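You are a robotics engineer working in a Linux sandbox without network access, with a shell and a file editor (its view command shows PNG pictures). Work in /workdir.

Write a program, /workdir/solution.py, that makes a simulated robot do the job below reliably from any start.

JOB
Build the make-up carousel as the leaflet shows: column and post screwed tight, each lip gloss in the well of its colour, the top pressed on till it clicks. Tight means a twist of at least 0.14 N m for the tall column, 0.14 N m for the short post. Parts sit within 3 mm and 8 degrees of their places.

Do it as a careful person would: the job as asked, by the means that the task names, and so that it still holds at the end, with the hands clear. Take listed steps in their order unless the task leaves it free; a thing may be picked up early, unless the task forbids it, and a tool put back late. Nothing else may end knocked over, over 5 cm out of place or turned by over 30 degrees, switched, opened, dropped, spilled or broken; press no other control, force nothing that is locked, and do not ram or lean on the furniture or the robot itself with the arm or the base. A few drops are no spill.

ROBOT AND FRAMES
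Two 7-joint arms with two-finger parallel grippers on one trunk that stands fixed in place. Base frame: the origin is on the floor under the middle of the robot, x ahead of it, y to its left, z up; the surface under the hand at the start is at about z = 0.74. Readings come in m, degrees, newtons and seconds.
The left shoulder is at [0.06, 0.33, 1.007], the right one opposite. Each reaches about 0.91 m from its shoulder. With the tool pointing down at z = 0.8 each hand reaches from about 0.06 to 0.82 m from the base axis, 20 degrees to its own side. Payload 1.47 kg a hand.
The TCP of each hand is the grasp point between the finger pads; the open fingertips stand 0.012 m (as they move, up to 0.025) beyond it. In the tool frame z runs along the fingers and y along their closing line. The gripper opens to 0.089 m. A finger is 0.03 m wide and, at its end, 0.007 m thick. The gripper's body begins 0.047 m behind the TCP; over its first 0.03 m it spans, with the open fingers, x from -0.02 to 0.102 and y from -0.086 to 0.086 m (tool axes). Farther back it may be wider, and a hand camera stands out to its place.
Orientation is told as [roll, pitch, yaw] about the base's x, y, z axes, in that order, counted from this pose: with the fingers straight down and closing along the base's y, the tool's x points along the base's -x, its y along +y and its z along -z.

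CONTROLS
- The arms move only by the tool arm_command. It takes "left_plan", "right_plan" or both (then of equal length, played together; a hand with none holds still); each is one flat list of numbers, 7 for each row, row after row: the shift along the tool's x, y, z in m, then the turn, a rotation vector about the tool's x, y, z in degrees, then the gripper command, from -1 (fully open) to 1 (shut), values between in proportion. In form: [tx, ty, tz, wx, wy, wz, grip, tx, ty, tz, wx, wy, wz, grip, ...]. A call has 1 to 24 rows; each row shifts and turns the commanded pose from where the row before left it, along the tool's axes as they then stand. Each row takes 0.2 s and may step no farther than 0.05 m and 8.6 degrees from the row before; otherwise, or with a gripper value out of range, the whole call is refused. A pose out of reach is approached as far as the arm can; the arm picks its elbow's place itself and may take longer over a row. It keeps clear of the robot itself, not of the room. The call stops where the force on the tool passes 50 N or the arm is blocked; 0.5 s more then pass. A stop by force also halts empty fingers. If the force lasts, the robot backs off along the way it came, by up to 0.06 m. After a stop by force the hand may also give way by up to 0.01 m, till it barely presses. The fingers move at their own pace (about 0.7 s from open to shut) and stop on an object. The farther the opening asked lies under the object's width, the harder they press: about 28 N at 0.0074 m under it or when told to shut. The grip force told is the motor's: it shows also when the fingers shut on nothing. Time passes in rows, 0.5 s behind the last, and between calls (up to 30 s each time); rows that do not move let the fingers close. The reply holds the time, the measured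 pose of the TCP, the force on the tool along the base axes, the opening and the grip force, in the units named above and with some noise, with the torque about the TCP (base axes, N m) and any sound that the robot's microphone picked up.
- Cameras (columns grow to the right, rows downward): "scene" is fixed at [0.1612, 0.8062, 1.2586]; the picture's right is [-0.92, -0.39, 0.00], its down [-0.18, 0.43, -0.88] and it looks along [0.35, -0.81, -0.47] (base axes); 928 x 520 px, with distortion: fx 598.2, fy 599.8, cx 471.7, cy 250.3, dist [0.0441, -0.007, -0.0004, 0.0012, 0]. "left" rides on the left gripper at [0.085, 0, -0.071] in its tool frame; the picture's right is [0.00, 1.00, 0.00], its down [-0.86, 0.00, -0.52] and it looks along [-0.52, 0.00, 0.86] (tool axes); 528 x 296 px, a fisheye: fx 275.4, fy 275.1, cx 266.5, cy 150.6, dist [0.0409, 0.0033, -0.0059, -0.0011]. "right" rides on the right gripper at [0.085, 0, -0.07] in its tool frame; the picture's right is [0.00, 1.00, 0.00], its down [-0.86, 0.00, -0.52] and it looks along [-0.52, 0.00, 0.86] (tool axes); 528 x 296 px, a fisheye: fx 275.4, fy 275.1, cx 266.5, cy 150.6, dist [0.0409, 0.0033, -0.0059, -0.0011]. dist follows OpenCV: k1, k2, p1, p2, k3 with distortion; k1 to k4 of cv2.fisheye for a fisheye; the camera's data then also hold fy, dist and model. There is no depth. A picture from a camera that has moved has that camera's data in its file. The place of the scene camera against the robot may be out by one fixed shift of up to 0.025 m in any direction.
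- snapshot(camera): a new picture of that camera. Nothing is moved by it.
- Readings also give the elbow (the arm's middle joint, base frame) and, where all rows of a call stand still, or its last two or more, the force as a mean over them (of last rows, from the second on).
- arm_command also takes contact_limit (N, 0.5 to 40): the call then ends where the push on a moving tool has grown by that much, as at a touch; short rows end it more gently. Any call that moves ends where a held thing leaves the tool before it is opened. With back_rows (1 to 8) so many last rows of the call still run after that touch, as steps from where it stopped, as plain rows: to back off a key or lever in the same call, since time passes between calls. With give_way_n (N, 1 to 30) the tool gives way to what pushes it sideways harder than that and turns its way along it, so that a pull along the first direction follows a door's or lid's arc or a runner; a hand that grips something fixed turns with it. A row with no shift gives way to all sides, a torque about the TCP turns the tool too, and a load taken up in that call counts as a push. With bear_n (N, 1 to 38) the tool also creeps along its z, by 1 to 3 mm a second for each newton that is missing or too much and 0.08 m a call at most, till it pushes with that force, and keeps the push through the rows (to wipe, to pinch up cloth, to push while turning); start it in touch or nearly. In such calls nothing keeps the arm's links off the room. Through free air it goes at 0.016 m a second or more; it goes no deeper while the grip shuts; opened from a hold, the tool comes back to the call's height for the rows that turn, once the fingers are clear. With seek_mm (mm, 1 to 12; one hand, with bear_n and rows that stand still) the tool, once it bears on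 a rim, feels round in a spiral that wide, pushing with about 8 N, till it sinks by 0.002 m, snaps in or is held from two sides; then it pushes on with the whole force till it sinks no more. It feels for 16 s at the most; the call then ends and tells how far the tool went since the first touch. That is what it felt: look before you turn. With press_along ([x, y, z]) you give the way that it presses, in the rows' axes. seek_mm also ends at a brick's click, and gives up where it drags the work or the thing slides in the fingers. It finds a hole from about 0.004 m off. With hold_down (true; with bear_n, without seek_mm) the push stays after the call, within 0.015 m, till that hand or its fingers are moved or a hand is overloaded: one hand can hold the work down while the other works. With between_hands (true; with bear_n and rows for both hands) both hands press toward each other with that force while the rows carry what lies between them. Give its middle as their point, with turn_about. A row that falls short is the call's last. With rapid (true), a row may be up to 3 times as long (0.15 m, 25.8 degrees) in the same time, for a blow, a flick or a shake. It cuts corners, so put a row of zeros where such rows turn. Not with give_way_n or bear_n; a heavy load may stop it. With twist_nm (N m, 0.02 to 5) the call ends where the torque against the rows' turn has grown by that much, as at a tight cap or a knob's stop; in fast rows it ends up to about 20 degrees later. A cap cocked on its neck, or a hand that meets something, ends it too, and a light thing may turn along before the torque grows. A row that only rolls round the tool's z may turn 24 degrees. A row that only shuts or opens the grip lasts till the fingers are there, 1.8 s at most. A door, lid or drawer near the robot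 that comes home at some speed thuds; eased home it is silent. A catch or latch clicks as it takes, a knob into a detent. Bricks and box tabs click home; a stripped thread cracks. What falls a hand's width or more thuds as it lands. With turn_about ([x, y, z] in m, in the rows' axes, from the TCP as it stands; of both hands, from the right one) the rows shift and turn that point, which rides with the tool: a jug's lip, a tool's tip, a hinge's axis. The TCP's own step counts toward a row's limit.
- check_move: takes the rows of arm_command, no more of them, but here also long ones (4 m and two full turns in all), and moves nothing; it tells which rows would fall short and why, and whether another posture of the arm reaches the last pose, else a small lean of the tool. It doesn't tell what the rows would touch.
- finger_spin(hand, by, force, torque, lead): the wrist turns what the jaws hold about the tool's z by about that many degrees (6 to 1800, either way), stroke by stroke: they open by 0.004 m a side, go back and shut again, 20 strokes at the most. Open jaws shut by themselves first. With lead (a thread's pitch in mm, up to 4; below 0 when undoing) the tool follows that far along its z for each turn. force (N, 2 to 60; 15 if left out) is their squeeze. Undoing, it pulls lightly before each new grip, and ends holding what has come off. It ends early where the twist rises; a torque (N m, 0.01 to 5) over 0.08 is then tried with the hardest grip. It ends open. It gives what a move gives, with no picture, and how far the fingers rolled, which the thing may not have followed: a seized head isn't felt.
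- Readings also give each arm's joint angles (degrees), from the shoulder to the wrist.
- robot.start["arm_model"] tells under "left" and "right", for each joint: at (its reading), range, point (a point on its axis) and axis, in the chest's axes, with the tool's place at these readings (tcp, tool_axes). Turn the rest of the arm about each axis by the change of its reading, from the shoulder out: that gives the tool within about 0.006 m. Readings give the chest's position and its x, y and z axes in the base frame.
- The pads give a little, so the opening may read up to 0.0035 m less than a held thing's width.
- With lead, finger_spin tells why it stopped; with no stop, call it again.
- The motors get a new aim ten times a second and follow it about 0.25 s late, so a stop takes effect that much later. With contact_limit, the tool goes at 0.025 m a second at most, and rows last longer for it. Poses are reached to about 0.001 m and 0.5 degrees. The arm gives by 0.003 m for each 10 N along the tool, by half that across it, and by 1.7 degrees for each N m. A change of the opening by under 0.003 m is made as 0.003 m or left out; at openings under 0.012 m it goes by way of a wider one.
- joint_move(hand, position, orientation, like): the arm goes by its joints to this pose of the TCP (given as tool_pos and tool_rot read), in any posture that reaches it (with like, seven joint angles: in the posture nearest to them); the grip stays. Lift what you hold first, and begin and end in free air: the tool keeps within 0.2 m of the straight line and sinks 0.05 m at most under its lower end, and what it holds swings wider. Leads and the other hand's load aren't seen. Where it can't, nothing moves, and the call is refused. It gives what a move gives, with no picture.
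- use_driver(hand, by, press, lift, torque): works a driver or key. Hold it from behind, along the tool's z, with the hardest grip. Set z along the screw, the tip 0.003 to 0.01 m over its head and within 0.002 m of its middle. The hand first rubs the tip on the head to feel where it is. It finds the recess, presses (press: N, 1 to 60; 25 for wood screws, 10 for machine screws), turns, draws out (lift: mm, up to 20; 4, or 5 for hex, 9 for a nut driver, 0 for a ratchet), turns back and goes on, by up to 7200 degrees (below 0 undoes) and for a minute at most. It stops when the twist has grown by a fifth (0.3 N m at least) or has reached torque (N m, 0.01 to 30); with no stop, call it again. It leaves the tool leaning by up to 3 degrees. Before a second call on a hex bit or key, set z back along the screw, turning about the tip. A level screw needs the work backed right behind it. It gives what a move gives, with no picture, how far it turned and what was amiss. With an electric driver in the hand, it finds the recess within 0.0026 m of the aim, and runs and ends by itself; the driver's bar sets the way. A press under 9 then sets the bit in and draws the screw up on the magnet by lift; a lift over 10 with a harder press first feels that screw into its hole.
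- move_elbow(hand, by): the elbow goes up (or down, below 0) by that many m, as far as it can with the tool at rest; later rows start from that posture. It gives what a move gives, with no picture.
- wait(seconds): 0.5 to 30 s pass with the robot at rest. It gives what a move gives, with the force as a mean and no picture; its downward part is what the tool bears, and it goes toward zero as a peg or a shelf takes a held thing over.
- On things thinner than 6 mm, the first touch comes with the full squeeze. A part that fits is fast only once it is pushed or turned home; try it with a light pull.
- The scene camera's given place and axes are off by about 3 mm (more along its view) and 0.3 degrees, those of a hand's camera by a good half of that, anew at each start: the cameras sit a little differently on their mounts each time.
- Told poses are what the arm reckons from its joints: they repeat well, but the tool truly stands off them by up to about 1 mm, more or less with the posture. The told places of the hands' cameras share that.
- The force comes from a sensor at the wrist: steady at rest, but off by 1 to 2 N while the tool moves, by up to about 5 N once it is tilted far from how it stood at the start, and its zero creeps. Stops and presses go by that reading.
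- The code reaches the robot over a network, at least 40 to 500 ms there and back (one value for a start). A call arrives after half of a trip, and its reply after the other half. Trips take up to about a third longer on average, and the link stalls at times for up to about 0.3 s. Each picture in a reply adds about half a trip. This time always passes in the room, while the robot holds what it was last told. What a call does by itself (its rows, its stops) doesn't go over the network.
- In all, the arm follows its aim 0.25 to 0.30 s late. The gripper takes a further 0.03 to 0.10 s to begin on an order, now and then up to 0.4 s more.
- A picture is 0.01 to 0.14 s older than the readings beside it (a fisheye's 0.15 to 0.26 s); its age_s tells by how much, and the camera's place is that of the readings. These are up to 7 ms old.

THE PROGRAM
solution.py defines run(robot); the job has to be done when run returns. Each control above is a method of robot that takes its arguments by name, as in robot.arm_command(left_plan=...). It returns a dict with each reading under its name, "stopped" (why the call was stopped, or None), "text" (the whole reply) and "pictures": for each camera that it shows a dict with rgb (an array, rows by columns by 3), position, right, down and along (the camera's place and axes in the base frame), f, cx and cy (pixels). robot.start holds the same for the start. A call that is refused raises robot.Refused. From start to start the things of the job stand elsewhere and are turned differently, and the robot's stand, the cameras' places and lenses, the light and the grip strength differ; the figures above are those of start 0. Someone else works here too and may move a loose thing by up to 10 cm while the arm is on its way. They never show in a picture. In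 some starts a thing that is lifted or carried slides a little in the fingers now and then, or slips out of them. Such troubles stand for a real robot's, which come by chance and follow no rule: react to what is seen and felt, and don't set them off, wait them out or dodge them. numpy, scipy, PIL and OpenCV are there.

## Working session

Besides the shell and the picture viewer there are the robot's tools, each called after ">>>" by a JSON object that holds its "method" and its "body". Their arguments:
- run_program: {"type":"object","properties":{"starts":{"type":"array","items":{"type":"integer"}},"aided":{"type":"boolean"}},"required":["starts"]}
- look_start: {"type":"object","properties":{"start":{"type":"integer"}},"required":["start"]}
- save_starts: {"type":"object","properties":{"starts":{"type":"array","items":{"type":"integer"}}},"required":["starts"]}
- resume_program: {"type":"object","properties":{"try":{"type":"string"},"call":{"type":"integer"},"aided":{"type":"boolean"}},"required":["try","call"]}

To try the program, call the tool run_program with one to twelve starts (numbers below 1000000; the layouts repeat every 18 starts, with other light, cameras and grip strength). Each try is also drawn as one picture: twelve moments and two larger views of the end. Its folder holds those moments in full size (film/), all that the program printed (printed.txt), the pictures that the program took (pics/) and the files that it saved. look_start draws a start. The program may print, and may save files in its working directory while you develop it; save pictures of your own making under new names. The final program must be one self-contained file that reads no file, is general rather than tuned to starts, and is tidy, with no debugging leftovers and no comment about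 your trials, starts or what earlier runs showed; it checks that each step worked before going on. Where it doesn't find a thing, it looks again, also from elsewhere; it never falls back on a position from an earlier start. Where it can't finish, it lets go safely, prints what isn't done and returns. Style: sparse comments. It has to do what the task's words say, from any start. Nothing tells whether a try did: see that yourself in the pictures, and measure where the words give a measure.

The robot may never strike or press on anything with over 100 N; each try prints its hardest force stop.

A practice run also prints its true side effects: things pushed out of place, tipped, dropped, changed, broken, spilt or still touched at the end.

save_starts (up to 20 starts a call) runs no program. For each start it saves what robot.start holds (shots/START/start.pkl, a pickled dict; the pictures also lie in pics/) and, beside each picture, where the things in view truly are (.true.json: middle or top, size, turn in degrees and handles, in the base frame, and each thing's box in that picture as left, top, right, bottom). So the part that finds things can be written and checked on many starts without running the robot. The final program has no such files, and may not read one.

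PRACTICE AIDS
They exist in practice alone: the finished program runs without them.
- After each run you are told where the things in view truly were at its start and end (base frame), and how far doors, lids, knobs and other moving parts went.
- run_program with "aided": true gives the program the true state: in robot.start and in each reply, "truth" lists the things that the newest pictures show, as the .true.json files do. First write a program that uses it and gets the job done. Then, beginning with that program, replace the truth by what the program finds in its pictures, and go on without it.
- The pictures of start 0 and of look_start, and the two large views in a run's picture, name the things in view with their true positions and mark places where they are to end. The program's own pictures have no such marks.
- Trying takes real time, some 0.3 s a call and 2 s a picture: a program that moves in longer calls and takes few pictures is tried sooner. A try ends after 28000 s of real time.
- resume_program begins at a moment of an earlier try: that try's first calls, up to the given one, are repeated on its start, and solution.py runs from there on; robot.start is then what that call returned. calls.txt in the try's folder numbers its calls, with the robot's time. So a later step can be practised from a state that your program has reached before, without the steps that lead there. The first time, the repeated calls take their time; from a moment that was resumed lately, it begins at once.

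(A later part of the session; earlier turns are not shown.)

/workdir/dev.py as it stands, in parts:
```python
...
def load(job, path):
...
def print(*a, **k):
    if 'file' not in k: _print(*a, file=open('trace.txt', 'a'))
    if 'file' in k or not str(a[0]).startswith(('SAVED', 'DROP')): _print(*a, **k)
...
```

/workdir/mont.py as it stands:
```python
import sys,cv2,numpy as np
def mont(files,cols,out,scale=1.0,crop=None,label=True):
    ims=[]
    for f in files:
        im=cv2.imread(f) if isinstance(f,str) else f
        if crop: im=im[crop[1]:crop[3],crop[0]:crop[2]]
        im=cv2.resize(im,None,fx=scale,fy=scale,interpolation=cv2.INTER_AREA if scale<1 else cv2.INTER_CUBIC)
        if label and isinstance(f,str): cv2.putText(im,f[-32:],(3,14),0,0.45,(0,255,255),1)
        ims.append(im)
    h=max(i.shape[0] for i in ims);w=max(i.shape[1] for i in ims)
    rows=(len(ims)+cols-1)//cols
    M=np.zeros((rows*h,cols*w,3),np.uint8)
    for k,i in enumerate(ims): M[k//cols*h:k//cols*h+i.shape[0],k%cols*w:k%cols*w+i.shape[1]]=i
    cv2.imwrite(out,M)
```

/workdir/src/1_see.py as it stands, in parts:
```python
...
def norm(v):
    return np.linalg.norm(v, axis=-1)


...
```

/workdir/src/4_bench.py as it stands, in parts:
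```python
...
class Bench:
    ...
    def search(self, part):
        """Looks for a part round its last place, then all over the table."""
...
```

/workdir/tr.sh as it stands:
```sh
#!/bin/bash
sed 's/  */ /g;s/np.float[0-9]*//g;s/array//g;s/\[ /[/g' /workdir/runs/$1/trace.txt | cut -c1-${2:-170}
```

>>> {"method": "run_program", "body": {"starts": [31,32,33,34,35,36,37,38,39], "aided": true}}

```text
start 31: the program ran to its end; ended at 1722 s after 777 calls; force stops 0; side effects: none; picture: runs/045_start31/film.png
truly, at the start (base frame, m): carousel foot middle [0.51, -0.1, 0.773], turned -90.0 degrees; bearing ring middle [0.343, -0.09, 0.744], turned -53.0 degrees; bearing ring middle [0.401, -0.077, 0.744], turned 176.0 degrees; divider middle [0.378, 0.28, 0.768], turned -90.0 degrees; brush pot middle [0.637, -0.251, 0.763], turned -117.0 degrees; divider middle [0.411, 0.28, 0.768], turned -90.0 degrees; brush pot middle [0.789, 0.088, 0.763], turned 86.0 degrees; divider middle [0.45, 0.28, 0.768], turned -90.0 degrees; brush pot middle [0.699, 0.102, 0.763], turned -43.0 degrees; divider middle [0.486, 0.28, 0.768], turned -90.0 degrees; brush pot middle [0.638, 0.218, 0.763], turned 104.0 degrees; lip gloss middle [0.415, -0.497, 0.771], turned 164.0 degrees; lip gloss middle [0.407, -0.132, 0.771], turned -75.0 degrees; lip gloss middle [0.666, -0.405, 0.771], turned -84.0 degrees; lip gloss middle [0.607, 0.057, 0.771], turned -51.0 degrees; large deck middle [0.46, 0.112, 0.754], turned -89.0 degrees
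truly, at the end (base frame, m): carousel foot middle [0.526, -0.062, 0.773], turned -110.0 degrees; bearing ring middle [0.527, -0.062, 0.865], turned -42.0 degrees; divider middle [0.538, -0.125, 0.791], turned -78.0 degrees; brush pot middle [0.475, -0.029, 0.792], turned -60.0 degrees; divider middle [0.463, -0.074, 0.791], turned -168.0 degrees; brush pot middle [0.56, -0.01, 0.792], turned -51.0 degrees; divider middle [0.59, -0.047, 0.791], turned 12.0 degrees; brush pot middle [0.579, -0.096, 0.792], turned 61.0 degrees; divider middle [0.515, 0.0, 0.791], turned -78.0 degrees; brush pot middle [0.492, -0.114, 0.792], turned 56.0 degrees; lip gloss middle [0.564, -0.086, 0.904], turned 147.0 degrees; lip gloss middle [0.552, -0.025, 0.904], turned -123.0 degrees; lip gloss middle [0.49, -0.038, 0.904], turned -33.0 degrees; lip gloss middle [0.502, -0.099, 0.904], turned -34.0 degrees; large deck middle [0.527, -0.063, 0.779], turned 102.0 degrees; small deck middle [0.527, -0.062, 0.883], turned -33.0 degrees
Trying again: the ring isn't where it should be.
Trying again: the divider slipped out of the fingers.
Trying again: the top slipped out of the fingers.
BUILT

start 32: the program ran to its end; ended at 1833 s after 702 calls; force stops 0; side effects: none; picture: runs/045_start32/film.png
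truly, at the start (base frame, m): carousel foot middle [0.538, -0.136, 0.773], turned -87.0 degrees; bearing ring middle [0.634, 0.083, 0.744], turned -81.0 degrees; bearing ring middle [0.399, -0.225, 0.744], turned 107.0 degrees; divider middle [0.428, 0.23, 0.768], turned -90.0 degrees; brush pot middle [0.637, 0.181, 0.763], turned -102.0 degrees; divider middle [0.461, 0.23, 0.768], turned -90.0 degrees; brush pot middle [0.689, -0.097, 0.763], turned 77.0 degrees; divider middle [0.5, 0.23, 0.768], turned -90.0 degrees; brush pot middle [0.642, 0.302, 0.763], turned 55.0 degrees; divider middle [0.536, 0.23, 0.768], turned -90.0 degrees; brush pot middle [0.782, 0.096, 0.763], turned -52.0 degrees; lip gloss middle [0.4, -0.436, 0.771], turned 52.0 degrees; lip gloss middle [0.66, -0.032, 0.771], turned 141.0 degrees; lip gloss middle [0.416, -0.498, 0.771], turned -90.0 degrees; lip gloss middle [0.655, -0.556, 0.771], turned 164.0 degrees; large deck middle [0.478, 0.076, 0.754], turned -84.0 degrees
truly, at the end (base frame, m): carousel foot middle [0.477, -0.111, 0.773], turned -136.0 degrees; bearing ring middle [0.477, -0.111, 0.865], turned -129.0 degrees; divider middle [0.523, -0.156, 0.791], turned -46.0 degrees; brush pot middle [0.475, -0.173, 0.792], turned -179.0 degrees; divider middle [0.523, -0.065, 0.791], turned -136.0 degrees; brush pot middle [0.539, -0.112, 0.792], turned -30.0 degrees; divider middle [0.434, -0.063, 0.791], turned -46.0 degrees; brush pot middle [0.415, -0.109, 0.792], turned -53.0 degrees; divider middle [0.429, -0.154, 0.791], turned -136.0 degrees; brush pot middle [0.478, -0.049, 0.792], turned -172.0 degrees; lip gloss middle [0.444, -0.14, 0.904], turned 132.0 degrees; lip gloss middle [0.507, -0.143, 0.904], turned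 -138.0 degrees; lip gloss middle [0.51, -0.081, 0.904], turned 42.0 degrees; lip gloss middle [0.447, -0.078, 0.904], turned -48.0 degrees; large deck middle [0.477, -0.111, 0.779], turned -136.0 degrees; small deck middle [0.477, -0.111, 0.883], turned -138.0 degrees
Trying again: the divider didn't go home.
Trying again: the post isn't where it should be.
BUILT

start 33: the program ran to its end; ended at 1500 s after 707 calls; force stops 0; side effects: none; picture: runs/045_start33/film.png
truly, at the start (base frame, m): carousel foot middle [0.693, -0.166, 0.773], turned 175.0 degrees; bearing ring middle [0.556, -0.12, 0.744], turned -136.0 degrees; bearing ring middle [0.631, -0.332, 0.744], turned -43.0 degrees; divider middle [0.478, 0.28, 0.768], turned -90.0 degrees; brush pot middle [0.751, -0.011, 0.763], turned -117.0 degrees; divider middle [0.511, 0.28, 0.768], turned -90.0 degrees; brush pot middle [0.73, 0.309, 0.763], turned 159.0 degrees; divider middle [0.55, 0.28, 0.768], turned -90.0 degrees; brush pot middle [0.705, 0.155, 0.763], turned 40.0 degrees; divider middle [0.586, 0.28, 0.768], turned -90.0 degrees; brush pot middle [0.456, 0.195, 0.763], turned 48.0 degrees; lip gloss middle [0.492, -0.195, 0.771], turned 176.0 degrees; lip gloss middle [0.449, -0.286, 0.771], turned 51.0 degrees; lip gloss middle [0.565, -0.32, 0.771], turned -114.0 degrees; lip gloss middle [0.774, -0.344, 0.771], turned 179.0 degrees; large deck middle [0.54, 0.047, 0.754], turned -96.0 degrees
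truly, at the end (base frame, m): carousel foot middle [0.466, -0.125, 0.773], turned 180.0 degrees; bearing ring middle [0.467, -0.124, 0.865], turned -12.0 degrees; divider middle [0.457, -0.06, 0.791], turned 96.0 degrees; brush pot middle [0.514, -0.164, 0.792], turned 53.0 degrees; divider middle [0.531, -0.12, 0.791], turned 6.0 degrees; brush pot middle [0.427, -0.172, 0.792], turned -62.0 degrees; divider middle [0.471, -0.189, 0.791], turned -84.0 degrees; brush pot middle [0.505, -0.076, 0.792], turned -178.0 degrees; divider middle [0.402, -0.133, 0.791], turned -174.0 degrees; brush pot middle [0.418, -0.086, 0.792], turned 70.0 degrees; lip gloss middle [0.424, -0.136, 0.904], turned -165.0 degrees; lip gloss middle [0.477, -0.167, 0.904], turned 15.0 degrees; lip gloss middle [0.509, -0.113, 0.904], turned -75.0 degrees; lip gloss middle [0.455, -0.082, 0.904], turned -75.0 degrees; large deck middle [0.466, -0.125, 0.779], turned -84.0 degrees; small deck middle [0.466, -0.124, 0.883], turned -165.0 degrees
BUILT

start 34: the program ran to its end; ended at 1574 s after 719 calls; force stops 0; side effects: none; picture: runs/045_start34/film.png
truly, at the start (base frame, m): carousel foot middle [0.578, -0.13, 0.773], turned 0.0 degrees; bearing ring middle [0.708, -0.164, 0.744], turned 145.0 degrees; bearing ring middle [0.449, -0.151, 0.744], turned 118.0 degrees; divider middle [0.478, 0.28, 0.768], turned -90.0 degrees; brush pot middle [0.726, -0.234, 0.763], turned -138.0 degrees; divider middle [0.511, 0.28, 0.768], turned -90.0 degrees; brush pot middle [0.712, 0.176, 0.763], turned 128.0 degrees; divider middle [0.55, 0.28, 0.768], turned -90.0 degrees; brush pot middle [0.687, 0.264, 0.763], turned -64.0 degrees; divider middle [0.586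, 0.28, 0.768], turned -90.0 degrees; brush pot middle [0.788, 0.297, 0.763], turned 61.0 degrees; lip gloss middle [0.703, -0.348, 0.771], turned -13.0 degrees; lip gloss middle [0.424, -0.369, 0.771], turned -57.0 degrees; lip gloss middle [0.502, -0.536, 0.771], turned -54.0 degrees; lip gloss middle [0.561, -0.014, 0.771], turned -62.0 degrees; large deck middle [0.536, 0.119, 0.754], turned -84.0 degrees
truly, at the end (base frame, m): carousel foot middle [0.463, -0.114, 0.773], turned 25.0 degrees; bearing ring middle [0.463, -0.114, 0.865], turned 168.0 degrees; divider middle [0.436, -0.056, 0.791], turned -64.0 degrees; brush pot middle [0.522, -0.134, 0.792], turned 99.0 degrees; divider middle [0.49, -0.173, 0.791], turned -64.0 degrees; brush pot middle [0.482, -0.056, 0.792], turned -40.0 degrees; divider middle [0.522, -0.087, 0.791], turned 26.0 degrees; brush pot middle [0.405, -0.095, 0.792], turned 157.0 degrees; divider middle [0.404, -0.141, 0.791], turned -154.0 degrees; brush pot middle [0.443, -0.173, 0.792], turned 103.0 degrees; lip gloss middle [0.428, -0.141, 0.904], turned 127.0 degrees; lip gloss middle [0.49, -0.149, 0.904], turned 36.0 degrees; lip gloss middle [0.498, -0.087, 0.904], turned 37.0 degrees; lip gloss middle [0.436, -0.079, 0.904], turned 37.0 degrees; large deck middle [0.463, -0.114, 0.779], turned -64.0 degrees; small deck middle [0.463, -0.114, 0.883], turned -143.0 degrees
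BUILT

start 35: the program ran to its end; ended at 1756 s after 685 calls; force stops 0; side effects: none; picture: runs/045_start35/film.png
truly, at the start (base frame, m): carousel foot middle [0.51, -0.1, 0.773], turned -90.0 degrees; bearing ring middle [0.662, -0.054, 0.744], turned -10.0 degrees; bearing ring middle [0.37, -0.057, 0.744], turned 0.0 degrees; divider middle [0.378, 0.28, 0.768], turned -90.0 degrees; brush pot middle [0.685, 0.119, 0.763], turned 93.0 degrees; divider middle [0.411, 0.28, 0.768], turned -90.0 degrees; brush pot middle [0.664, 0.033, 0.763], turned 58.0 degrees; divider middle [0.45, 0.28, 0.768], turned -90.0 degrees; brush pot middle [0.433, 0.368, 0.763], turned -129.0 degrees; divider middle [0.486, 0.28, 0.768], turned -90.0 degrees; brush pot middle [0.556, 0.269, 0.763], turned 170.0 degrees; lip gloss middle [0.361, -0.428, 0.771], turned 19.0 degrees; lip gloss middle [0.635, -0.238, 0.771], turned 112.0 degrees; lip gloss middle [0.65, -0.426, 0.771], turned -3.0 degrees; lip gloss middle [0.698, -0.141, 0.771], turned 107.0 degrees; large deck middle [0.481, 0.086, 0.754], turned -92.0 degrees
truly, at the end (base frame, m): carousel foot middle [0.434, -0.101, 0.773], turned -145.0 degrees; bearing ring middle [0.434, -0.101, 0.865], turned 25.0 degrees; divider middle [0.484, -0.14, 0.791], turned -39.0 degrees; brush pot middle [0.496, -0.095, 0.792], turned 55.0 degrees; divider middle [0.382, -0.062, 0.791], turned 141.0 degrees; brush pot middle [0.441, -0.163, 0.792], turned -84.0 degrees; divider middle [0.472, -0.05, 0.791], turned 51.0 degrees; brush pot middle [0.372, -0.108, 0.792], turned 146.0 degrees; divider middle [0.394, -0.153, 0.791], turned -129.0 degrees; brush pot middle [0.427, -0.039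, 0.792], turned -3.0 degrees; lip gloss middle [0.415, -0.141, 0.904], turned 64.0 degrees; lip gloss middle [0.473, -0.12, 0.904], turned 154.0 degrees; lip gloss middle [0.453, -0.061, 0.904], turned -25.0 degrees; lip gloss middle [0.394, -0.082, 0.904], turned 155.0 degrees; large deck middle [0.433, -0.101, 0.779], turned -129.0 degrees; small deck middle [0.434, -0.101, 0.883], turned -116.0 degrees
BUILT

start 36: the program ran to its end; ended at 1539 s after 687 calls; force stops 0; side effects: none; picture: runs/045_start36/film.png
truly, at the start (base frame, m): carousel foot middle [0.654, -0.098, 0.773], turned 70.0 degrees; bearing ring middle [0.729, 0.044, 0.744], turned 96.0 degrees; bearing ring middle [0.515, -0.083, 0.744], turned 84.0 degrees; divider middle [0.428, 0.28, 0.768], turned -90.0 degrees; brush pot middle [0.696, 0.21, 0.763], turned 48.0 degrees; divider middle [0.461, 0.28, 0.768], turned -90.0 degrees; brush pot middle [0.637, 0.05, 0.763], turned -124.0 degrees; divider middle [0.5, 0.28, 0.768], turned -90.0 degrees; brush pot middle [0.58, 0.331, 0.763], turned -92.0 degrees; divider middle [0.536, 0.28, 0.768], turned -90.0 degrees; brush pot middle [0.455, 0.426, 0.763], turned -126.0 degrees; lip gloss middle [0.574, -0.476, 0.771], turned -118.0 degrees; lip gloss middle [0.538, -0.555, 0.771], turned -88.0 degrees; lip gloss middle [0.827, -0.445, 0.771], turned 4.0 degrees; lip gloss middle [0.43, -0.131, 0.771], turned 28.0 degrees; large deck middle [0.48, 0.12, 0.754], turned -80.0 degrees
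truly, at the end (base frame, m): carousel foot middle [0.537, -0.059, 0.773], turned 90.0 degrees; divider middle [0.474, -0.07, 0.791], turned -172.0 degrees; brush pot middle [0.487, -0.022, 0.792], turned -79.0 degrees; divider middle [0.548, -0.123, 0.791], turned -82.0 degrees; brush pot middle [0.587, -0.097, 0.792], turned 34.0 degrees; divider middle [0.6, -0.048, 0.791], turned 8.0 degrees; brush pot middle [0.5, -0.108, 0.792], turned 20.0 degrees; divider middle [0.53, 0.004, 0.791], turned 98.0 degrees; brush pot middle [0.574, -0.009, 0.792], turned -118.0 degrees; lip gloss middle [0.556, -0.019, 0.904], turned -115.0 degrees; lip gloss middle [0.497, -0.041, 0.904], turned -114.0 degrees; lip gloss middle [0.519, -0.099, 0.904], turned 65.0 degrees; lip gloss middle [0.578, -0.077, 0.904], turned 155.0 degrees; large deck middle [0.537, -0.059, 0.779], turned -82.0 degrees; small deck middle [0.537, -0.059, 0.883], turned 65.0 degrees; tall column middle [0.537, -0.059, 0.852], turned -65.0 degrees
BUILT

start 37: the program ran to its end; ended at 1749 s after 765 calls; force stops 0; side effects: none; picture: runs/045_start37/film.png
truly, at the start (base frame, m): carousel foot middle [0.672, 0.0, 0.773], turned -92.0 degrees; bearing ring middle [0.547, -0.054, 0.744], turned 147.0 degrees; bearing ring middle [0.499, -0.119, 0.744], turned 48.0 degrees; divider middle [0.528, 0.38, 0.768], turned -90.0 degrees; brush pot middle [0.732, 0.122, 0.763], turned -73.0 degrees; divider middle [0.561, 0.38, 0.768], turned -90.0 degrees; brush pot middle [0.811, 0.016, 0.763], turned -42.0 degrees; divider middle [0.6, 0.38, 0.768], turned -90.0 degrees; brush pot middle [0.724, 0.399, 0.763], turned 85.0 degrees; divider middle [0.636, 0.38, 0.768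], turned -90.0 degrees; brush pot middle [0.833, 0.234, 0.763], turned -117.0 degrees; lip gloss middle [0.5, -0.362, 0.771], turned 67.0 degrees; lip gloss middle [0.698, 0.245, 0.771], turned -35.0 degrees; lip gloss middle [0.483, -0.216, 0.771], turned 44.0 degrees; lip gloss middle [0.816, -0.234, 0.771], turned 43.0 degrees; large deck middle [0.569, 0.187, 0.754], turned -1.0 degrees
truly, at the end (base frame, m): carousel foot middle [0.513, -0.002, 0.773], turned -84.0 degrees; divider middle [0.457, 0.031, 0.791], turned 148.0 degrees; brush pot middle [0.573, 0.012, 0.792], turned 90.0 degrees; divider middle [0.546, 0.054, 0.791], turned 58.0 degrees; brush pot middle [0.526, -0.063, 0.792], turned -120.0 degrees; divider middle [0.566, -0.038, 0.791], turned -32.0 degrees; brush pot middle [0.453, -0.015, 0.792], turned 37.0 degrees; divider middle [0.48, -0.058, 0.791], turned -122.0 degrees; brush pot middle [0.499, 0.059, 0.792], turned 137.0 degrees; lip gloss middle [0.554, -0.019, 0.904], turned 67.0 degrees; lip gloss middle [0.53, 0.039, 0.904], turned -112.0 degrees; lip gloss middle [0.473, 0.015, 0.904], turned 67.0 degrees; lip gloss middle [0.497, -0.043, 0.904], turned 68.0 degrees; large deck middle [0.513, -0.002, 0.779], turned -32.0 degrees; small deck middle [0.513, -0.002, 0.883], turned -23.0 degrees; tall column middle [0.513, -0.002, 0.852], turned -66.0 degrees
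Trying again: the small deck isn't where it should be.
BUILT

start 38: the program ran to its end; ended at 1860 s after 748 calls; force stops 0; side effects: none; picture: runs/045_start38/film.png
truly, at the start (base frame, m): carousel foot middle [0.556, -0.084, 0.773], turned -88.0 degrees; bearing ring middle [0.579, -0.253, 0.744], turned 134.0 degrees; bearing ring middle [0.389, -0.128, 0.744], turned 19.0 degrees; divider middle [0.428, 0.28, 0.768], turned -90.0 degrees; brush pot middle [0.74, -0.105, 0.763], turned 73.0 degrees; divider middle [0.461, 0.28, 0.768], turned -90.0 degrees; brush pot middle [0.396, -0.036, 0.763], turned 23.0 degrees; divider middle [0.5, 0.28, 0.768], turned -90.0 degrees; brush pot middle [0.711, 0.214, 0.763], turned -178.0 degrees; divider middle [0.536, 0.28, 0.768], turned -90.0 degrees; brush pot middle [0.603, 0.391, 0.763], turned 6.0 degrees; lip gloss middle [0.588, -0.428, 0.771], turned 133.0 degrees; lip gloss middle [0.635, 0.024, 0.771], turned 16.0 degrees; lip gloss middle [0.761, -0.231, 0.771], turned -118.0 degrees; lip gloss middle [0.682, -0.063, 0.771], turned 43.0 degrees; large deck middle [0.48, 0.12, 0.754], turned -80.0 degrees
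truly, at the end (base frame, m): carousel foot middle [0.527, -0.072, 0.773], turned -138.0 degrees; bearing ring middle [0.527, -0.073, 0.865], turned 152.0 degrees; divider middle [0.479, -0.115, 0.791], turned -136.0 degrees; brush pot middle [0.589, -0.074, 0.792], turned -78.0 degrees; divider middle [0.572, -0.027, 0.791], turned 44.0 degrees; brush pot middle [0.525, -0.134, 0.792], turned 141.0 degrees; divider middle [0.57, -0.12, 0.791], turned 134.0 degrees; brush pot middle [0.528, -0.01, 0.792], turned 18.0 degrees; divider middle [0.482, -0.027, 0.791], turned 134.0 degrees; brush pot middle [0.465, -0.071, 0.792], turned -162.0 degrees; lip gloss middle [0.543, -0.114, 0.904], turned 110.0 degrees; lip gloss middle [0.569, -0.057, 0.904], turned 21.0 degrees; lip gloss middle [0.511, -0.031, 0.904], turned -158.0 degrees; lip gloss middle [0.486, -0.088, 0.904], turned 21.0 degrees; large deck middle [0.527, -0.072, 0.779], turned -46.0 degrees; small deck middle [0.527, -0.072, 0.883], turned -69.0 degrees
Trying again: the ring isn't where it should be.
Trying again: the ring slipped out of the fingers.
Trying again: the top slipped out of the fingers.
Trying again: the top didn't go home.
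BUILT

start 39: the program ran to its end; ended at 2002 s after 769 calls; force stops 0; side effects: none; picture: runs/045_start39/film.png
truly, at the start (base frame, m): carousel foot middle [0.61, 0.05, 0.773], turned -90.0 degrees; bearing ring middle [0.495, 0.047, 0.744], turned 176.0 degrees; bearing ring middle [0.761, 0.199, 0.744], turned -70.0 degrees; divider middle [0.478, 0.43, 0.768], turned -90.0 degrees; brush pot middle [0.503, 0.107, 0.763], turned 96.0 degrees; divider middle [0.511, 0.43, 0.768], turned -90.0 degrees; brush pot middle [0.731, 0.341, 0.763], turned -144.0 degrees; divider middle [0.55, 0.43, 0.768], turned -90.0 degrees; brush pot middle [0.743, 0.089, 0.763], turned 137.0 degrees; divider middle [0.586, 0.43, 0.768], turned -90.0 degrees; brush pot middle [0.65, 0.433, 0.763], turned 160.0 degrees; lip gloss middle [0.691, 0.177, 0.771], turned 144.0 degrees; lip gloss middle [0.422, 0.047, 0.771], turned 25.0 degrees; lip gloss middle [0.788, 0.015, 0.771], turned 134.0 degrees; lip gloss middle [0.691, -0.081, 0.771], turned 26.0 degrees; large deck middle [0.526, 0.268, 0.754], turned -79.0 degrees
truly, at the end (base frame, m): carousel foot middle [0.469, -0.111, 0.773], turned -67.0 degrees; divider middle [0.44, -0.053, 0.791], turned -66.0 degrees; brush pot middle [0.527, -0.132, 0.792], turned -29.0 degrees; divider middle [0.493, -0.17, 0.791], turned -66.0 degrees; brush pot middle [0.411, -0.089, 0.792], turned 119.0 degrees; divider middle [0.527, -0.082, 0.791], turned 24.0 degrees; brush pot middle [0.49, -0.053, 0.792], turned -2.0 degrees; divider middle [0.409, -0.136, 0.791], turned -156.0 degrees; brush pot middle [0.446, -0.169, 0.792], turned 94.0 degrees; lip gloss middle [0.466, -0.067, 0.904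], turned 95.0 degrees; lip gloss middle [0.426, -0.114, 0.904], turned 5.0 degrees; lip gloss middle [0.473, -0.155, 0.904], turned -175.0 degrees; lip gloss middle [0.514, -0.107, 0.904], turned 4.0 degrees; large deck middle [0.469, -0.111, 0.779], turned -156.0 degrees; small deck middle [0.47, -0.111, 0.883], turned 95.0 degrees; tall column middle [0.469, -0.111, 0.852], turned -66.0 degrees
Trying again: the ring isn't where it should be.
Trying again: the orange lip gloss has slid in the fingers.
BUILT
```

```bash
cd /workdir; cp -r src src_045; for s in 31 32 37 38 39; do echo == $s; ./tr.sh 045_start$s 200 | grep -v SAVED | grep -B4 -A4 "Trying" | cut -c1-150; done
```

```text
== 31
11 sight foot 0.82 [0.8 -0.8 0. -0. -0. 0. ]
12 sight ring 0.98 [0.6 -0.3 0. -0. -0. 0. ]
13 nogrip 0.0000
14 nopick False [0.4 0.2 -0.3 0. -0.1 0.2]
Trying again: the ring isn't where it should be.
15 sight ring 1.00 [1.4 2. -0. -0. -0. 0. ]
16 spot ring [(1.0, ([391.5, -95.7, 740. , -0. , -0. , -0. ]))]
17 sight ring 0.91 [-0. 0.4 0. 0. 0. 0. ]
18 took right 0.0327 [-0.1 0. 0.5] [391.5 -94.8 765.7 180. 0. -44.9]
--
85 confirm divider [0.8 1. ]
86 sight divider 0.69 [-0.2 0.9 0. 0. 3.1 0.3]
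87 took left 0.0027 [-0.3 0.2 0.5] [486.5 289.4 789.5 -176.8 -0.1 90.4]
88 slip 0.0 0.0027 stopped in row 2 (left hand): the held thing left the tool; the commanded pose is now the measured one [488.1 290.3 830. -176.9 -0.
Trying again: the divider slipped out of the fingers.
89 spot divider [(0.54, ([479.2, 279.6, 746. , -0. , 0. , 89.9]))]
90 unwind right [2.3 -6.3 -10.5 101.9 -1.2 84.3 -53.1]
91 spot divider [(0.52, ([483.3, 278.3, 740. , -0. , -0. , 89.7])), (0.74, ([479.8, 299. , 776.7, 113.3, 70.8, 27.4]))]
92 spot divider [(0.52, ([479.1, 280. , 746. , -0. , 0. , 90. ]))]
--
245 confirm purple lip gloss [0.4 0.3]
246 sight top 0.91 [2.4 1.5 0. -0. 0. -0. ]
247 took right 0.0140 [0.4 0.6 0.5] [496.4 -552.6 781.3 179.9 -0.2 -45.2]
248 slip 0.0 0.014 stopped in row 12 (right hand): the held thing left the tool; the commanded pose is now the measured one [511.5 -308.4 927.8 179.9 
Trying again: the top slipped out of the fingers.
249 spot top [(0.93, ([511. , -333.3, 740. , 0. , -0. , -0. ]))]
250 sight top 0.94 [-0.1 0.1 -0. 0. -0. 0. ]
251 took right 0.0140 [0.4 1. 1.1] [511.2 -332.9 781.9 -179.9 -0.2 -120.1]
252 gauge top 0.82 -0.7 0.0140
== 32
66 SLID 
67 sight large deck 0.81 [0.1 0.3 0. 0. 0. 0.2]
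68 try 0.0 0.0 at[-0.8 -0.4] z5.1 F[0.1 -0.4 -0.4] 
69 home -7.2 F[0.1 -0.5 -0.2] 
Trying again: the divider didn't go home.
70 down False [-0.2 -0.2 -7.4 0.2 -0.1 -0.2] [0.3 -0.6 -0.3] [532.5 72.5 740. 0. 0. 30. ]
71 sight divider 0.63 [-1.1 1.8 -0.1 0.1 -3.9 -0.3]
72 took left 0.0027 [0.2 -0.5 0. ] [458.4 239.4 788.4 175.9 -0.2 90.1]
73 gauge divider 0.78 0.9 true [1.4 0.3 -0.1] 0.0027
--
166 confirm small deck [0.7]
167 sight small deck 0.59 [-0.2 0.2 -0. -0. 0. 0.2]
168 confirm small deck [0.3]
169 drag [472.2 -530.5 788.6 180. 0. -30. ] [472.8 -579.8 783.4 179.7 0. -29.9] [0.4 0.5 2.4] None
Trying again: the post isn't where it should be.
170 sight orange lip gloss 0.71 [2.2 2.8 -0. 0. 0. -1.8]
171 spot post [(0.69, ([491.4, -536.6, 752.3, 90. , 0. , -44.1])), (0.73, ([491.2, -536.8, 755.8, 97.9, -9.5, -45.4]))]
172 unwind right [2.8 -6.2 -11. 101.9 -1.3 84.2 -53. ]
173 sight post 0.82 [-0.3 -0.1 0. -0. 0. -0.2]
== 37
Trying again: the small deck isn't where it should be.
1 spot small deck [(0.39, ([610.2, -158. , 740. , 0. , -0. , -45.9])), (0.39, ([610.1, -157.9, 738.2, 0.2, -0.1, -45.3]))]
2 unwind right [1.8 -6.4 -9.9 102. -1.4 84.2 -52.9]
3 spot small deck [(0.55, ([607.9, -157.9, 740. , -0. , 0. , -44.2])), (-0.05, ([665.2, -1.5, 747.2, -4.5, -4.2, 28.1]))]
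4 spot small deck [(0.36, ([608. , -156.9, 740. , 0. , 0. , -44.9])), (0.17, ([606.5, -158.5, 749.3, -8.5, -2.6, -35.2]))]
== 38
7 sight foot 0.67 [-0.7 0.1 0. 0. 0. -0. ]
8 sight ring 0.95 [0.6 3.6 0. 0. 0. -0. ]
9 nogrip 0.0000
10 nopick False [0.9 -0.1 -0.3 -0. -0.1 0.1]
Trying again: the ring isn't where it should be.
11 unwind right [1.8 -6.2 -9.9 101.8 -1.3 84.4 -52.9]
12 sight pot 0.95 [0.6 3.1 -0. 0. -0. -0. ]
13 spot ring [(0.96, ([447.4, -152.6, 740. , -0. , 0. , -0. ]))]
14 sight ring 0.82 [0.1 0.4 0. -0. 0. 0. ]
15 took right 0.0340 [-0.1 0.1 -0.3] [446.5 -151.9 765. 179.9 -0.1 -105. ]
16 slip 0.0 0.034 stopped in row 5 (right hand): the held thing left the tool; the commanded pose is now the measured one [644.6 -210.2 781.4 179.9 -0
Trying again: the ring slipped out of the fingers.
17 sight orange lip gloss 0.75 [2.7 2.8 -0. -0. -0. -1.5]
18 sight ring 1.00 [1. 3.1 -0. -0. 0. -0. ]
19 spot ring [(0.95, ([643.1, -212.2, 740. , -0. , 0. , 0. ]))]
20 sight ring 0.92 [0.1 0.4 0. 0. 0. -0. ]
--
239 confirm purple lip gloss [0.5 0.3]
240 sight top 0.91 [2.5 2.8 -0. -0. -0. -0. ]
241 took right 0.0141 [0.3 -0.5 0.1] [531.8 -580.2 781.9 179.8 0.1 -89.9]
242 slip 0.0 0.0141 stopped in row 9 (right hand): the held thing left the tool; the commanded pose is now the measured one [530.7 -430.5 886.4 179.7 
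Trying again: the top slipped out of the fingers.
243 spot top [(0.9, ([533.9, -478.9, 740. , 0. , -0. , -0. ]))]
244 sight top 0.89 [0.1 0.2 -0. -0. 0. -0. ]
245 took right 0.0141 [0.5 0. 0.5] [534.2 -478.3 781.8 180. 0. -89.8]
246 gauge top 0.78 -0.5 0.0141
--
253 try -1.3 0.0 at[-0.3 0.7] z5.4 F[0.5 -0.6 1. ] HIT
254 try -0.7 -1.1 at[0.4 0.6] z5.6 F[0.4 -0.1 1.1] HIT
255 try 0.7 -1.1 at[0.9 0.2] z11.5 F[0.3 -0.2 0.9] HIT
256 try 2.6 0.0 at[1.6 -1.5] z12.8 F[-0.1 -0.4 0.8] HIT
Trying again: the top didn't go home.
257 down True [0.5 -0.1 4.3 -0. 0.1 0.2] [0.4 -0.2 1. ] [480. 117.5 740. 0. 0. 90. ]
258 sight top 0.90 [-0.1 -0.4 0. -0. -0. -0. ]
259 took right 0.0137 [0.6 -0.1 0.5] [480.2 117.4 782.5 179.8 0. 45.2]
260 gauge top 0.80 0.0 0.0137
== 39
11 sight foot 0.88 [1.2 -0.4 0. -0. -0. -0. ]
12 sight ring 1.00 [-0.5 1.8 0. -0. 0. 0. ]
13 nogrip 0.0000
14 nopick False [0.6 -1.1 -0.1 -0.1 -0.2 0.2]
Trying again: the ring isn't where it should be.
15 sight pot 0.98 [-1.1 1.5 0. 0. -0. -0. ]
16 sight purple lip gloss 0.48 [0.9 1. 0. -0. 0. 6. ]
17 spot ring [(1.0, ([456.8, -7.7, 740. , -0. , -0. , -0. ]))]
18 sight ring 0.89 [0.1 0. 0. 0. 0. 0. ]
--
203 sight orange lip gloss 0.72 [-1.5 2.3 -0. 0. 0. 1.8]
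204 took right 0.0179 [0.4 -0.5 -1. ] [779.3 9.8 795.5 180. -23.8 43. ]
205 gauge orange lip gloss 0.39 6.1 true [0.3 -0.1 0.4] 0.0179
206 SLID 
Trying again: the orange lip gloss has slid in the fingers.
207 down True [0.5 0.1 0.2 -0.2 -0.1 -0.1] [0.6 0.1 -0.5] [552.5 45. 740. 0. 0. 120. ]
208 sight orange lip gloss 0.77 [0.4 0.4 -0. -0. 0. -0.2]
209 took right 0.0179 [0. -0.2 -0.5] [552.9 45.5 797.3 -179.6 0.1 119.9]
210 gauge orange lip gloss 0.64 0.4 true [0.1 -0.2 0.6] 0.0179
```

```bash
cd /workdir && python3 - <<'EOF'
import pickle
o=pickle.load(open('runs/044_start24/shots.pkl','rb'))
t=o[0][2][0][1]
print(t if isinstance(t,dict) else t[:2])
EOF
ls runs/045_start31/film runs/045_start31 | grep -v "^o[0-9]\|state_" | tr '\n' ' '; grep -h -A12 '"divider' shots/0/pics/000_scene.true.json | head -30 | tr -d '\n ' | cut -c1-600
```

```text
[{'name': 'carousel foot', 'centre': [0.552, -0.011, 0.773], 'size': [0.144, 0.144, 0.066], 'yaw': -90.0, 'tilt': 0, 'foot_top_z': [0.74, 0.806]}, {'name': 'bearing ring', 'centre': [0.651, -0.154, 0.744], 'size': [0.034, 0.034, 0.009], 'yaw': -24.0, 'tilt': 0, 'foot_top_z': [0.74, 0.749]}]
runs/045_start31: calls.txt film film.png log.txt pics printed.txt solution.py trace.txt  runs/045_start31/film: 00_0s.png 01_41s.png 02_101s.png 03_146s.png 04_237s.png 05_332s.png 06_612s.png 07_843s.png 08_1042s.png 09_1221s.png 10_1537s.png 11_1722s.png {"time_s":0.0,"things":[{"name":"carouselfoot","centre":[0.654,-0.098,0.773],"size":[0.144,0.144,0.066],"yaw":70.0,"tilt":0,"foot_top_z":[0.74,0.806],"box":[387,196,463,246]},{"name":"bearingring","centre":[0.729,0.044,0.744],"size":[0.034,0.034,0.009],"yaw":96.0,"tilt":0,"foot_top_z":[0.74,0.749],"box":[340,244,360,259]},{"name":"bearingring","centre":[0.515,-0.083,0.744],"size":[0.034,0.034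,0.009],"yaw":84.0,"tilt":0,"foot_top_z":[0.74,0.749],"box":[480,236,499,249]},{"name":"divider","centre":[0.428,0.28,0.768],"size":[0.055,0.003,0.044],"yaw":-90.0,"tilt":4,"foot_top_z":[0.746,0.79],"box":
```

```bash
cd /workdir && ./tr.sh 045_start38 | grep -v SAVED | awk '$1>=246 && $1<=270' | cut -c1-110; ./tr.sh 045_start32 | awk '$1>=63 && $1<=66'; ./tr.sh 045_start32 | grep -A3 "sight divider" | grep "took" ; ./tr.sh 045_start37 | head -12 | tail -5;  ./tr.sh 045_start31 | awk '$1>=92 && $1<=104'; for r in runs/04[35]_start*; do ./tr.sh $(basename $r) | awk '/SAVED 18 /,0' | grep -c " try " ; done | tr '\n' ' '; python3 -c "
from mont import *
import glob
P=sorted(glob.glob('runs/045_start37/pics/*.png'),key=lambda f:int(f.split('/')[-1].split('_')[0]))[11:14]
mont(['runs/045_start32/o065_gauge.png','runs/045_start39/o205_gauge.png'],2,'v/m1.png',1.2,(300,100,760,500))
mont(P,3,'v/m2.png',1,None)"
```

```text
246 gauge top 0.78 -0.5 0.0141
247 sight post 0.63 [0.9 0.7 -0. -0. 0. -0. ]
248 try 0.0 0.0 at[0.3 0.3] z6.7 F[-0.2 -0.5 0.4] HIT
249 try 0.0 0.0 at[0.2 0.2] z7.0 F[-0.1 -0.3 0.4] HIT
250 try 1.3 0.0 at[0.8 -1.1] z12.6 F[0. -0.1 0.5] HIT
251 try 0.7 1.1 at[-0.3 -1.4] z12.6 F[0.4 -0.4 0.5] HIT
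252 try -0.6 1.1 at[-0.3 0.2] z11.3 F[0.5 -0.2 0.9] HIT
253 try -1.3 0.0 at[-0.3 0.7] z5.4 F[0.5 -0.6 1. ] HIT
254 try -0.7 -1.1 at[0.4 0.6] z5.6 F[0.4 -0.1 1.1] HIT
255 try 0.7 -1.1 at[0.9 0.2] z11.5 F[0.3 -0.2 0.9] HIT
256 try 2.6 0.0 at[1.6 -1.5] z12.8 F[-0.1 -0.4 0.8] HIT
257 down True [0.5 -0.1 4.3 -0. 0.1 0.2] [0.4 -0.2 1. ] [480. 117.5 740. 0. 0. 90. ]
258 sight top 0.90 [-0.1 -0.4 0. -0. -0. -0. ]
259 took right 0.0137 [0.6 -0.1 0.5] [480.2 117.4 782.5 179.8 0. 45.2]
260 gauge top 0.80 0.0 0.0137
261 sight post 0.77 [-1. -1.2 -0. -0. 0. -0. ]
262 try 0.0 0.0 at[0.2 0.2] z1.7 F[0.7 0.3 0.5] 
263 press 1.3 F[0.8 -0.1 3. ] None None
264 press 1.2 F[0.2 -0.3 6.2] None None
265 press 1.2 F[-0.7 -0.7 9. ] None None
266 press 1.1 F[-0.8 -0.4 11.7] None None
267 press 1.2 F[-2.3 -1.2 16. ] None None
268 press 1.1 F[-3.6 -1.9 19.2] None None
269 press 1.1 F[-5. -3. 22.1] None None
270 press 1.0 F[-6.2 -3.5 25. ] None None
63 sight divider 0.68 [-1. 0.8 -0.1 -0.1 3.7 -0.3]
64 took left 0.0027 [-1.9 -0.7 0.3] [500.1 239. 786.8 -176.2 0.2 90.4]
65 gauge divider 0.64 9.9 true [2. 0.9 -0.2] 0.0027
66 SLID 
38 took left 0.0027 [-0.4 -0.7 0. ] [535. 220.9 788.6 176.9 -0.3 -90.8]
52 took left 0.0027 [-1.4 -0.6 0.3] [427.7 220.4 787.7 176.8 -0.3 -90.4]
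64 took left 0.0027 [-1.9 -0.7 0.3] [500.1 239. 786.8 -176.2 0.2 90.4]
72 took left 0.0027 [0.2 -0.5 0. ] [458.4 239.4 788.4 175.9 -0.2 90.1]
84 took right 0.0027 [-0.2 -0.4 0.1] [540.8 76.9 785.3 179.8 0. 29.6]
6 cal left 0.88 [0.8 0.5 -2.5 -0.1 0. 0. ]
SAVED 0 + 76
7 site [515. 0.] 2.9
8 unwind right [1.6 -6.3 -9.8 102. -1.2 84.1 -53. ]
9 sight ring 0.68 [-0.4 -0.1 -0. 0. -0. -0. ]
92 spot divider [(0.52, ([479.1, 280. , 746. , -0. , 0. , 90. ]))]
93 sight divider 0.68 [5.3 -0.7 0. 0. -7.5 -0.6]
94 took left 0.0027 [2.5 0.2 0.7] [479.3 289.1 789.7 172.5 0. 89.7]
95 gauge divider 0.73 -1.9 true [0.5 -0.7 -0.5] 0.0027
96 sight large deck 0.83 [-0.3 -0.4 -0. 0. 0. 0. ]
97 try 0.0 0.0 at[-0.6 -0.5] z4.0 F[0.7 0.3 0.3] 
98 home -0.8 F[0.4 0.4 1. ] HIT
99 sight divider 0.96 [0.9 -13.5 0.1 -2.1 8.7 -0.8]
100 sight large deck 0.84 [-0.1 -0.5 0. -0. 0. -0.5]
101 confirm divider [13.4 12.9]
102 sight divider 0.70 [-2.9 -1.8 0.4 -2.3 9.9 -0.5]
103 sight large deck 0.76 [0.3 -0.6 0. 0. -0. -0.4]
104 confirm divider [1.3 0.5]
1 1 1 2 1 1 1 1 1 1 1 1 1 10 2 
```

View /workdir/v/m1.png

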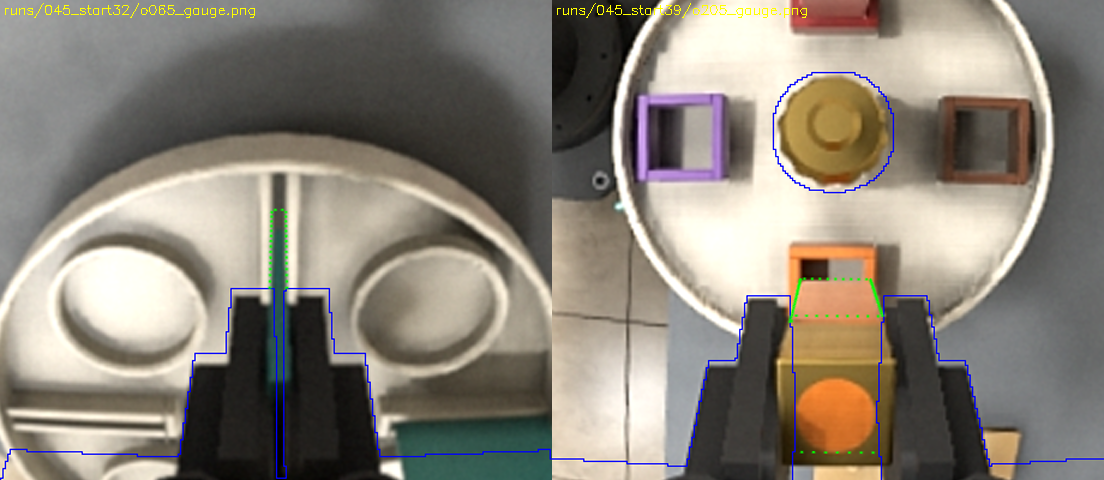

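View /workdir/v/m2.png

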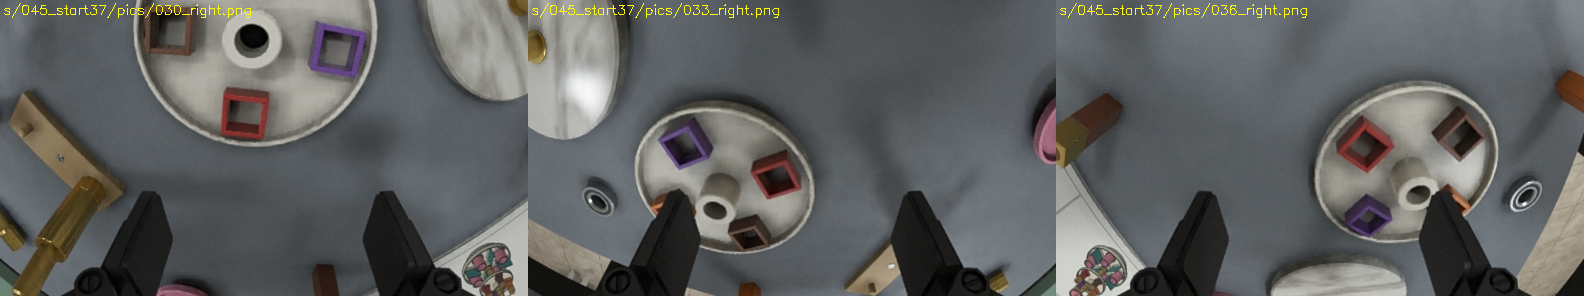

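```bash
cd /workdir && for r in runs/03[59]_start* runs/04[35]_start*; do ./tr.sh $(basename $r) | grep " press " | tail -2 | head -1 | sed 's/.*F\[//;s/\].*//' | tr '\n' '|'; done; echo; ./tr.sh 045_start38 | grep " press " | tail -4;  for r in runs/04[35]_start*; do ./tr.sh $(basename $r) | grep " spin \| thread " | grep -v nothing | sed "s/^[0-9]* //;s/'fingers rolled: //;s/\\\\n.*torque.*/T/;s/\\\\n.*//;s/F\[.*//;s/spin //" | tr '\n' '|'; echo; done; sed 's/  */ /g' runs/045_start38/log.txt | grep finger_spin | cut -c1-330
```

```text
-5.7 -4.2 23.3|-3.4 -3.4 25.4|-0.9 -1.3 11.1|-6.2 -4. 23.7|-7.1 -5.3 23.1|-3.5 -1.5 16.5|-8.1 -4.5 21.7|-4.8 -1.5 15.9|-2.8 -0.9 11.8|-7.3 -4.3 26.3|-6.1 -3.2 17.6|-1.2 -0.7 12.8|-3.5 -1.3 14. |-7.1 -2. 21.8|-3.8 -1.4 16.3|-2.3 -1.6 15. |-3.2 -4.1 21.7|-8.3 -4.4 27.9|-2.5 -2.4 16.8|-2.3 -2.1 14.1|-3.5 -4.1 17.8|-5.6 -1.8 18.1|-5.3 -3.3 18.2|-2.3 -2.7 16.3|-6.2 -3.5 25. |-5.8 -5. 24.5|
268 press 1.1 F[-3.6 -1.9 19.2] None None
269 press 1.1 F[-5. -3. 22.1] None None
270 press 1.0 F[-6.2 -3.5 25. ] None None
271 press -0.3 F[-8.2 -4.5 27.2] None snap
thread 4.9 |865.7 900.0|863.6 528.0T|thread 4.6 |931.0 900.0|929.5 498.0T|
thread 7.7 |873.2 900.0|870.8 718.0T|thread 4.6 |931.6 900.0|930.0 513.0T|
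thread 4.9 |866.2 900.0|864.4 491.0T|thread 4.9 |931.9 900.0|930.0 501.0T|
thread 4.7 |866.0 900.0|864.3 519.0T|thread 4.9 |931.1 900.0|929.9 517.0T|
thread 4.0 |thread 4.5 |866.2 900.0|864.3 768.0T|thread 4.8 |930.7 900.0|929.5 517.0T|
thread 3.2 |thread 4.9 |865.6 900.0|864.2 520.0T|thread 5.1 |930.9 900.0|929.2 517.0T|
thread 4.7 |866.1 900.0|864.5 682.0T|thread 4.8 |929.9 900.0|929.1 523.0T|
thread 4.6 |865.9 900.0|865.1 510.0T|thread 4.8 |930.5 900.0|929.1 490.0T|
thread 4.7 |865.3 900.0|864.0 519.0T|thread 4.8 |930.7 900.0|929.6 512.0T|
thread 4.7 |866.1 900.0|864.3 573.0T|thread 4.7 |930.5 900.0|928.5 530.0T|
thread 4.8 |867.2 900.0|866.5 519.0T|thread 4.9 |931.2 900.0|929.8 518.0T|
thread 4.8 |867.9 900.0|866.3 540.0T|thread 4.7 |931.1 900.0|927.9 545.0T|
thread 4.7 |868.2 900.0|867.4 519.0T|thread 4.9 |931.0 900.0|928.6 520.0T|
thread 4.8 |868.5 900.0|867.1 522.0T|thread 5.0 |932.1 900.0|930.2 522.0T|
thread 4.8 |865.7 900.0|863.9 541.0T|thread 4.8 |932.3 900.0|930.0 501.0T|
196 finger_spin {'hand': 'right', 'by': 900, 'force': 30, 'lead': np.float64(1.25), 'torque': 0.22} 527.3 [0.5273, -0.0722, 0.8685] [0.3, -1.1, -150.2] [-0.9, 0.2, -0.2] [-0.01, -0.12, 0.0] 0.038 [13.1, 19.9, 17.4, 109.0, -7.6, 53.4, 4.4] fingers rolled: 900.0 strokes: 7
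197 finger_spin {'hand': 'right', 'by': 900, 'force': 30, 'lead': np.float64(1.25), 'torque': 0.22} 575.0 [0.5273, -0.072, 0.8671] [0.7, -1.3, -158.5] [-0.7, 0.1, -0.2] [0.0, -0.1, 0.01] 0.038 [16.8, 19.8, 13.5, 108.8, -6.3, 53.4, 11.9] fingers rolled: 522.0 strokes: 6 stopped: the twist at the wrist rose to the torque asked for
530 finger_spin {'hand': 'right', 'by': 900, 'force': 30, 'lead': np.float64(1.25), 'torque': 0.22} 1350.6 [0.5267, -0.0723, 0.9321] [0.6, 0.6, 116.4] [-0.3, 0.0, 0.3] [0.0, -0.05, 0.0] 0.038 [25.5, 14.2, 4.0, 104.9, -1.8, 61.5, 93.9] fingers rolled: 900.0 strokes: 6
531 finger_spin {'hand': 'right', 'by': 900, 'force': 30, 'lead': np.float64(1.25), 'torque': 0.22} 1398.2 [0.5256, -0.0723, 0.9302] [0.7, -0.2, 178.3] [-0.3, -0.3, 0.0] [0.04, -0.05, 0.01] 0.0384 [19.7, 14.2, 10.3, 105.4, -3.5, 61.1, 33.1] fingers rolled: 522.0 strokes: 5 stopped: the twist at the wrist rose to the torque asked
```

```bash
cd /workdir && cat > t14.py <<'EOF'
import re,glob,numpy as np
for f in sorted(glob.glob('runs/0[2-4]*/log.txt')):
    L=[l for l in open(f) if 'arm_command' in l]
    def P(l):
        m=re.search(r'\} ([\d.]+) \[(.*?)\] \[.*?\] \[.*?\] \[.*?\] ([\d.]+)',l); return float(m[1]),np.array(eval(m[2])),float(m[3])
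    for i,l in enumerate(L):
        if 'left the tool' in l:
            t,p,o=P(l); j=i-1; w=P(L[j])[2]
            while j>0 and abs(P(L[j-1])[2]-w)<.002: j-=1
            t0,p0,_=P(L[j])
            print(f[5:-8],'w%.0f'%(w*1e3),'dt %.1f'%(t-t0),'calls',i-j,'from',p0.round(2),'to',p.round(2),'dist %.2f dz %.2f'%(np.linalg.norm((p-p0)[:2]),(p-p0)[2]),re.search(r'row \d+',l)[0],re.search(r"plan': \d+",l)[0][6:])
EOF
python3 t14.py
```

```text
028_start10 w3 dt 4.1 calls 3 from [0.43 0.27 0.8 ] to [0.43 0.16 0.86] dist 0.11 dz 0.06 row 5  16
028_start8 w3 dt 5.3 calls 3 from [0.54 0.29 0.8 ] to [0.54 0.16 0.86] dist 0.13 dz 0.07 row 8  13
029_start8 w3 dt 5.0 calls 3 from [0.54 0.29 0.8 ] to [0.54 0.16 0.86] dist 0.13 dz 0.07 row 8  13
035_start10 w24 dt 2.9 calls 2 from [ 0.65 -0.23  0.77] to [ 0.65 -0.23  0.83] dist 0.00 dz 0.06 row 2  2
035_start10 w25 dt 1.6 calls 1 from [ 0.7  -0.19  0.77] to [ 0.7  -0.19  0.79] dist 0.00 dz 0.02 row 5  5
035_start11 w15 dt 3.4 calls 2 from [0.61 0.07 0.79] to [0.61 0.07 0.85] dist 0.00 dz 0.06 row 2  2
035_start11 w33 dt 7.5 calls 3 from [0.76 0.08 0.77] to [0.45 0.23 0.78] dist 0.34 dz 0.01 row 18  19
039_start18 w34 dt 6.1 calls 3 from [ 0.52 -0.08  0.76] to [0.39 0.   0.8 ] dist 0.16 dz 0.04 row 14  16
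039_start18 w28 dt 2.5 calls 2 from [0.48 0.12 0.77] to [0.48 0.12 0.83] dist 0.00 dz 0.05 row 2  2
040_start16 w56 dt 4.9 calls 2 from [0.49 0.18 0.83] to [0.5  0.18 0.77] dist 0.00 dz -0.06 row 1  1
041_start16 w56 dt 5.1 calls 2 from [0.46 0.11 0.82] to [0.46 0.11 0.77] dist 0.00 dz -0.06 row 1  1
043_start28 w25 dt 5.9 calls 3 from [ 0.45 -0.16  0.77] to [ 0.55 -0.18  0.85] dist 0.11 dz 0.08 row 10  22
045_start31 w3 dt 2.8 calls 2 from [0.49 0.29 0.79] to [0.49 0.29 0.83] dist 0.00 dz 0.04 row 2  2
045_start31 w14 dt 6.0 calls 3 from [ 0.5  -0.55  0.78] to [ 0.51 -0.31  0.93] dist 0.24 dz 0.15 row 12  12
045_start38 w34 dt 8.7 calls 4 from [ 0.45 -0.15  0.76] to [ 0.64 -0.21  0.78] dist 0.21 dz 0.02 row 5  8
045_start38 w14 dt 5.8 calls 3 from [ 0.53 -0.58  0.78] to [ 0.53 -0.43  0.89] dist 0.15 dz 0.10 row 9  13
```

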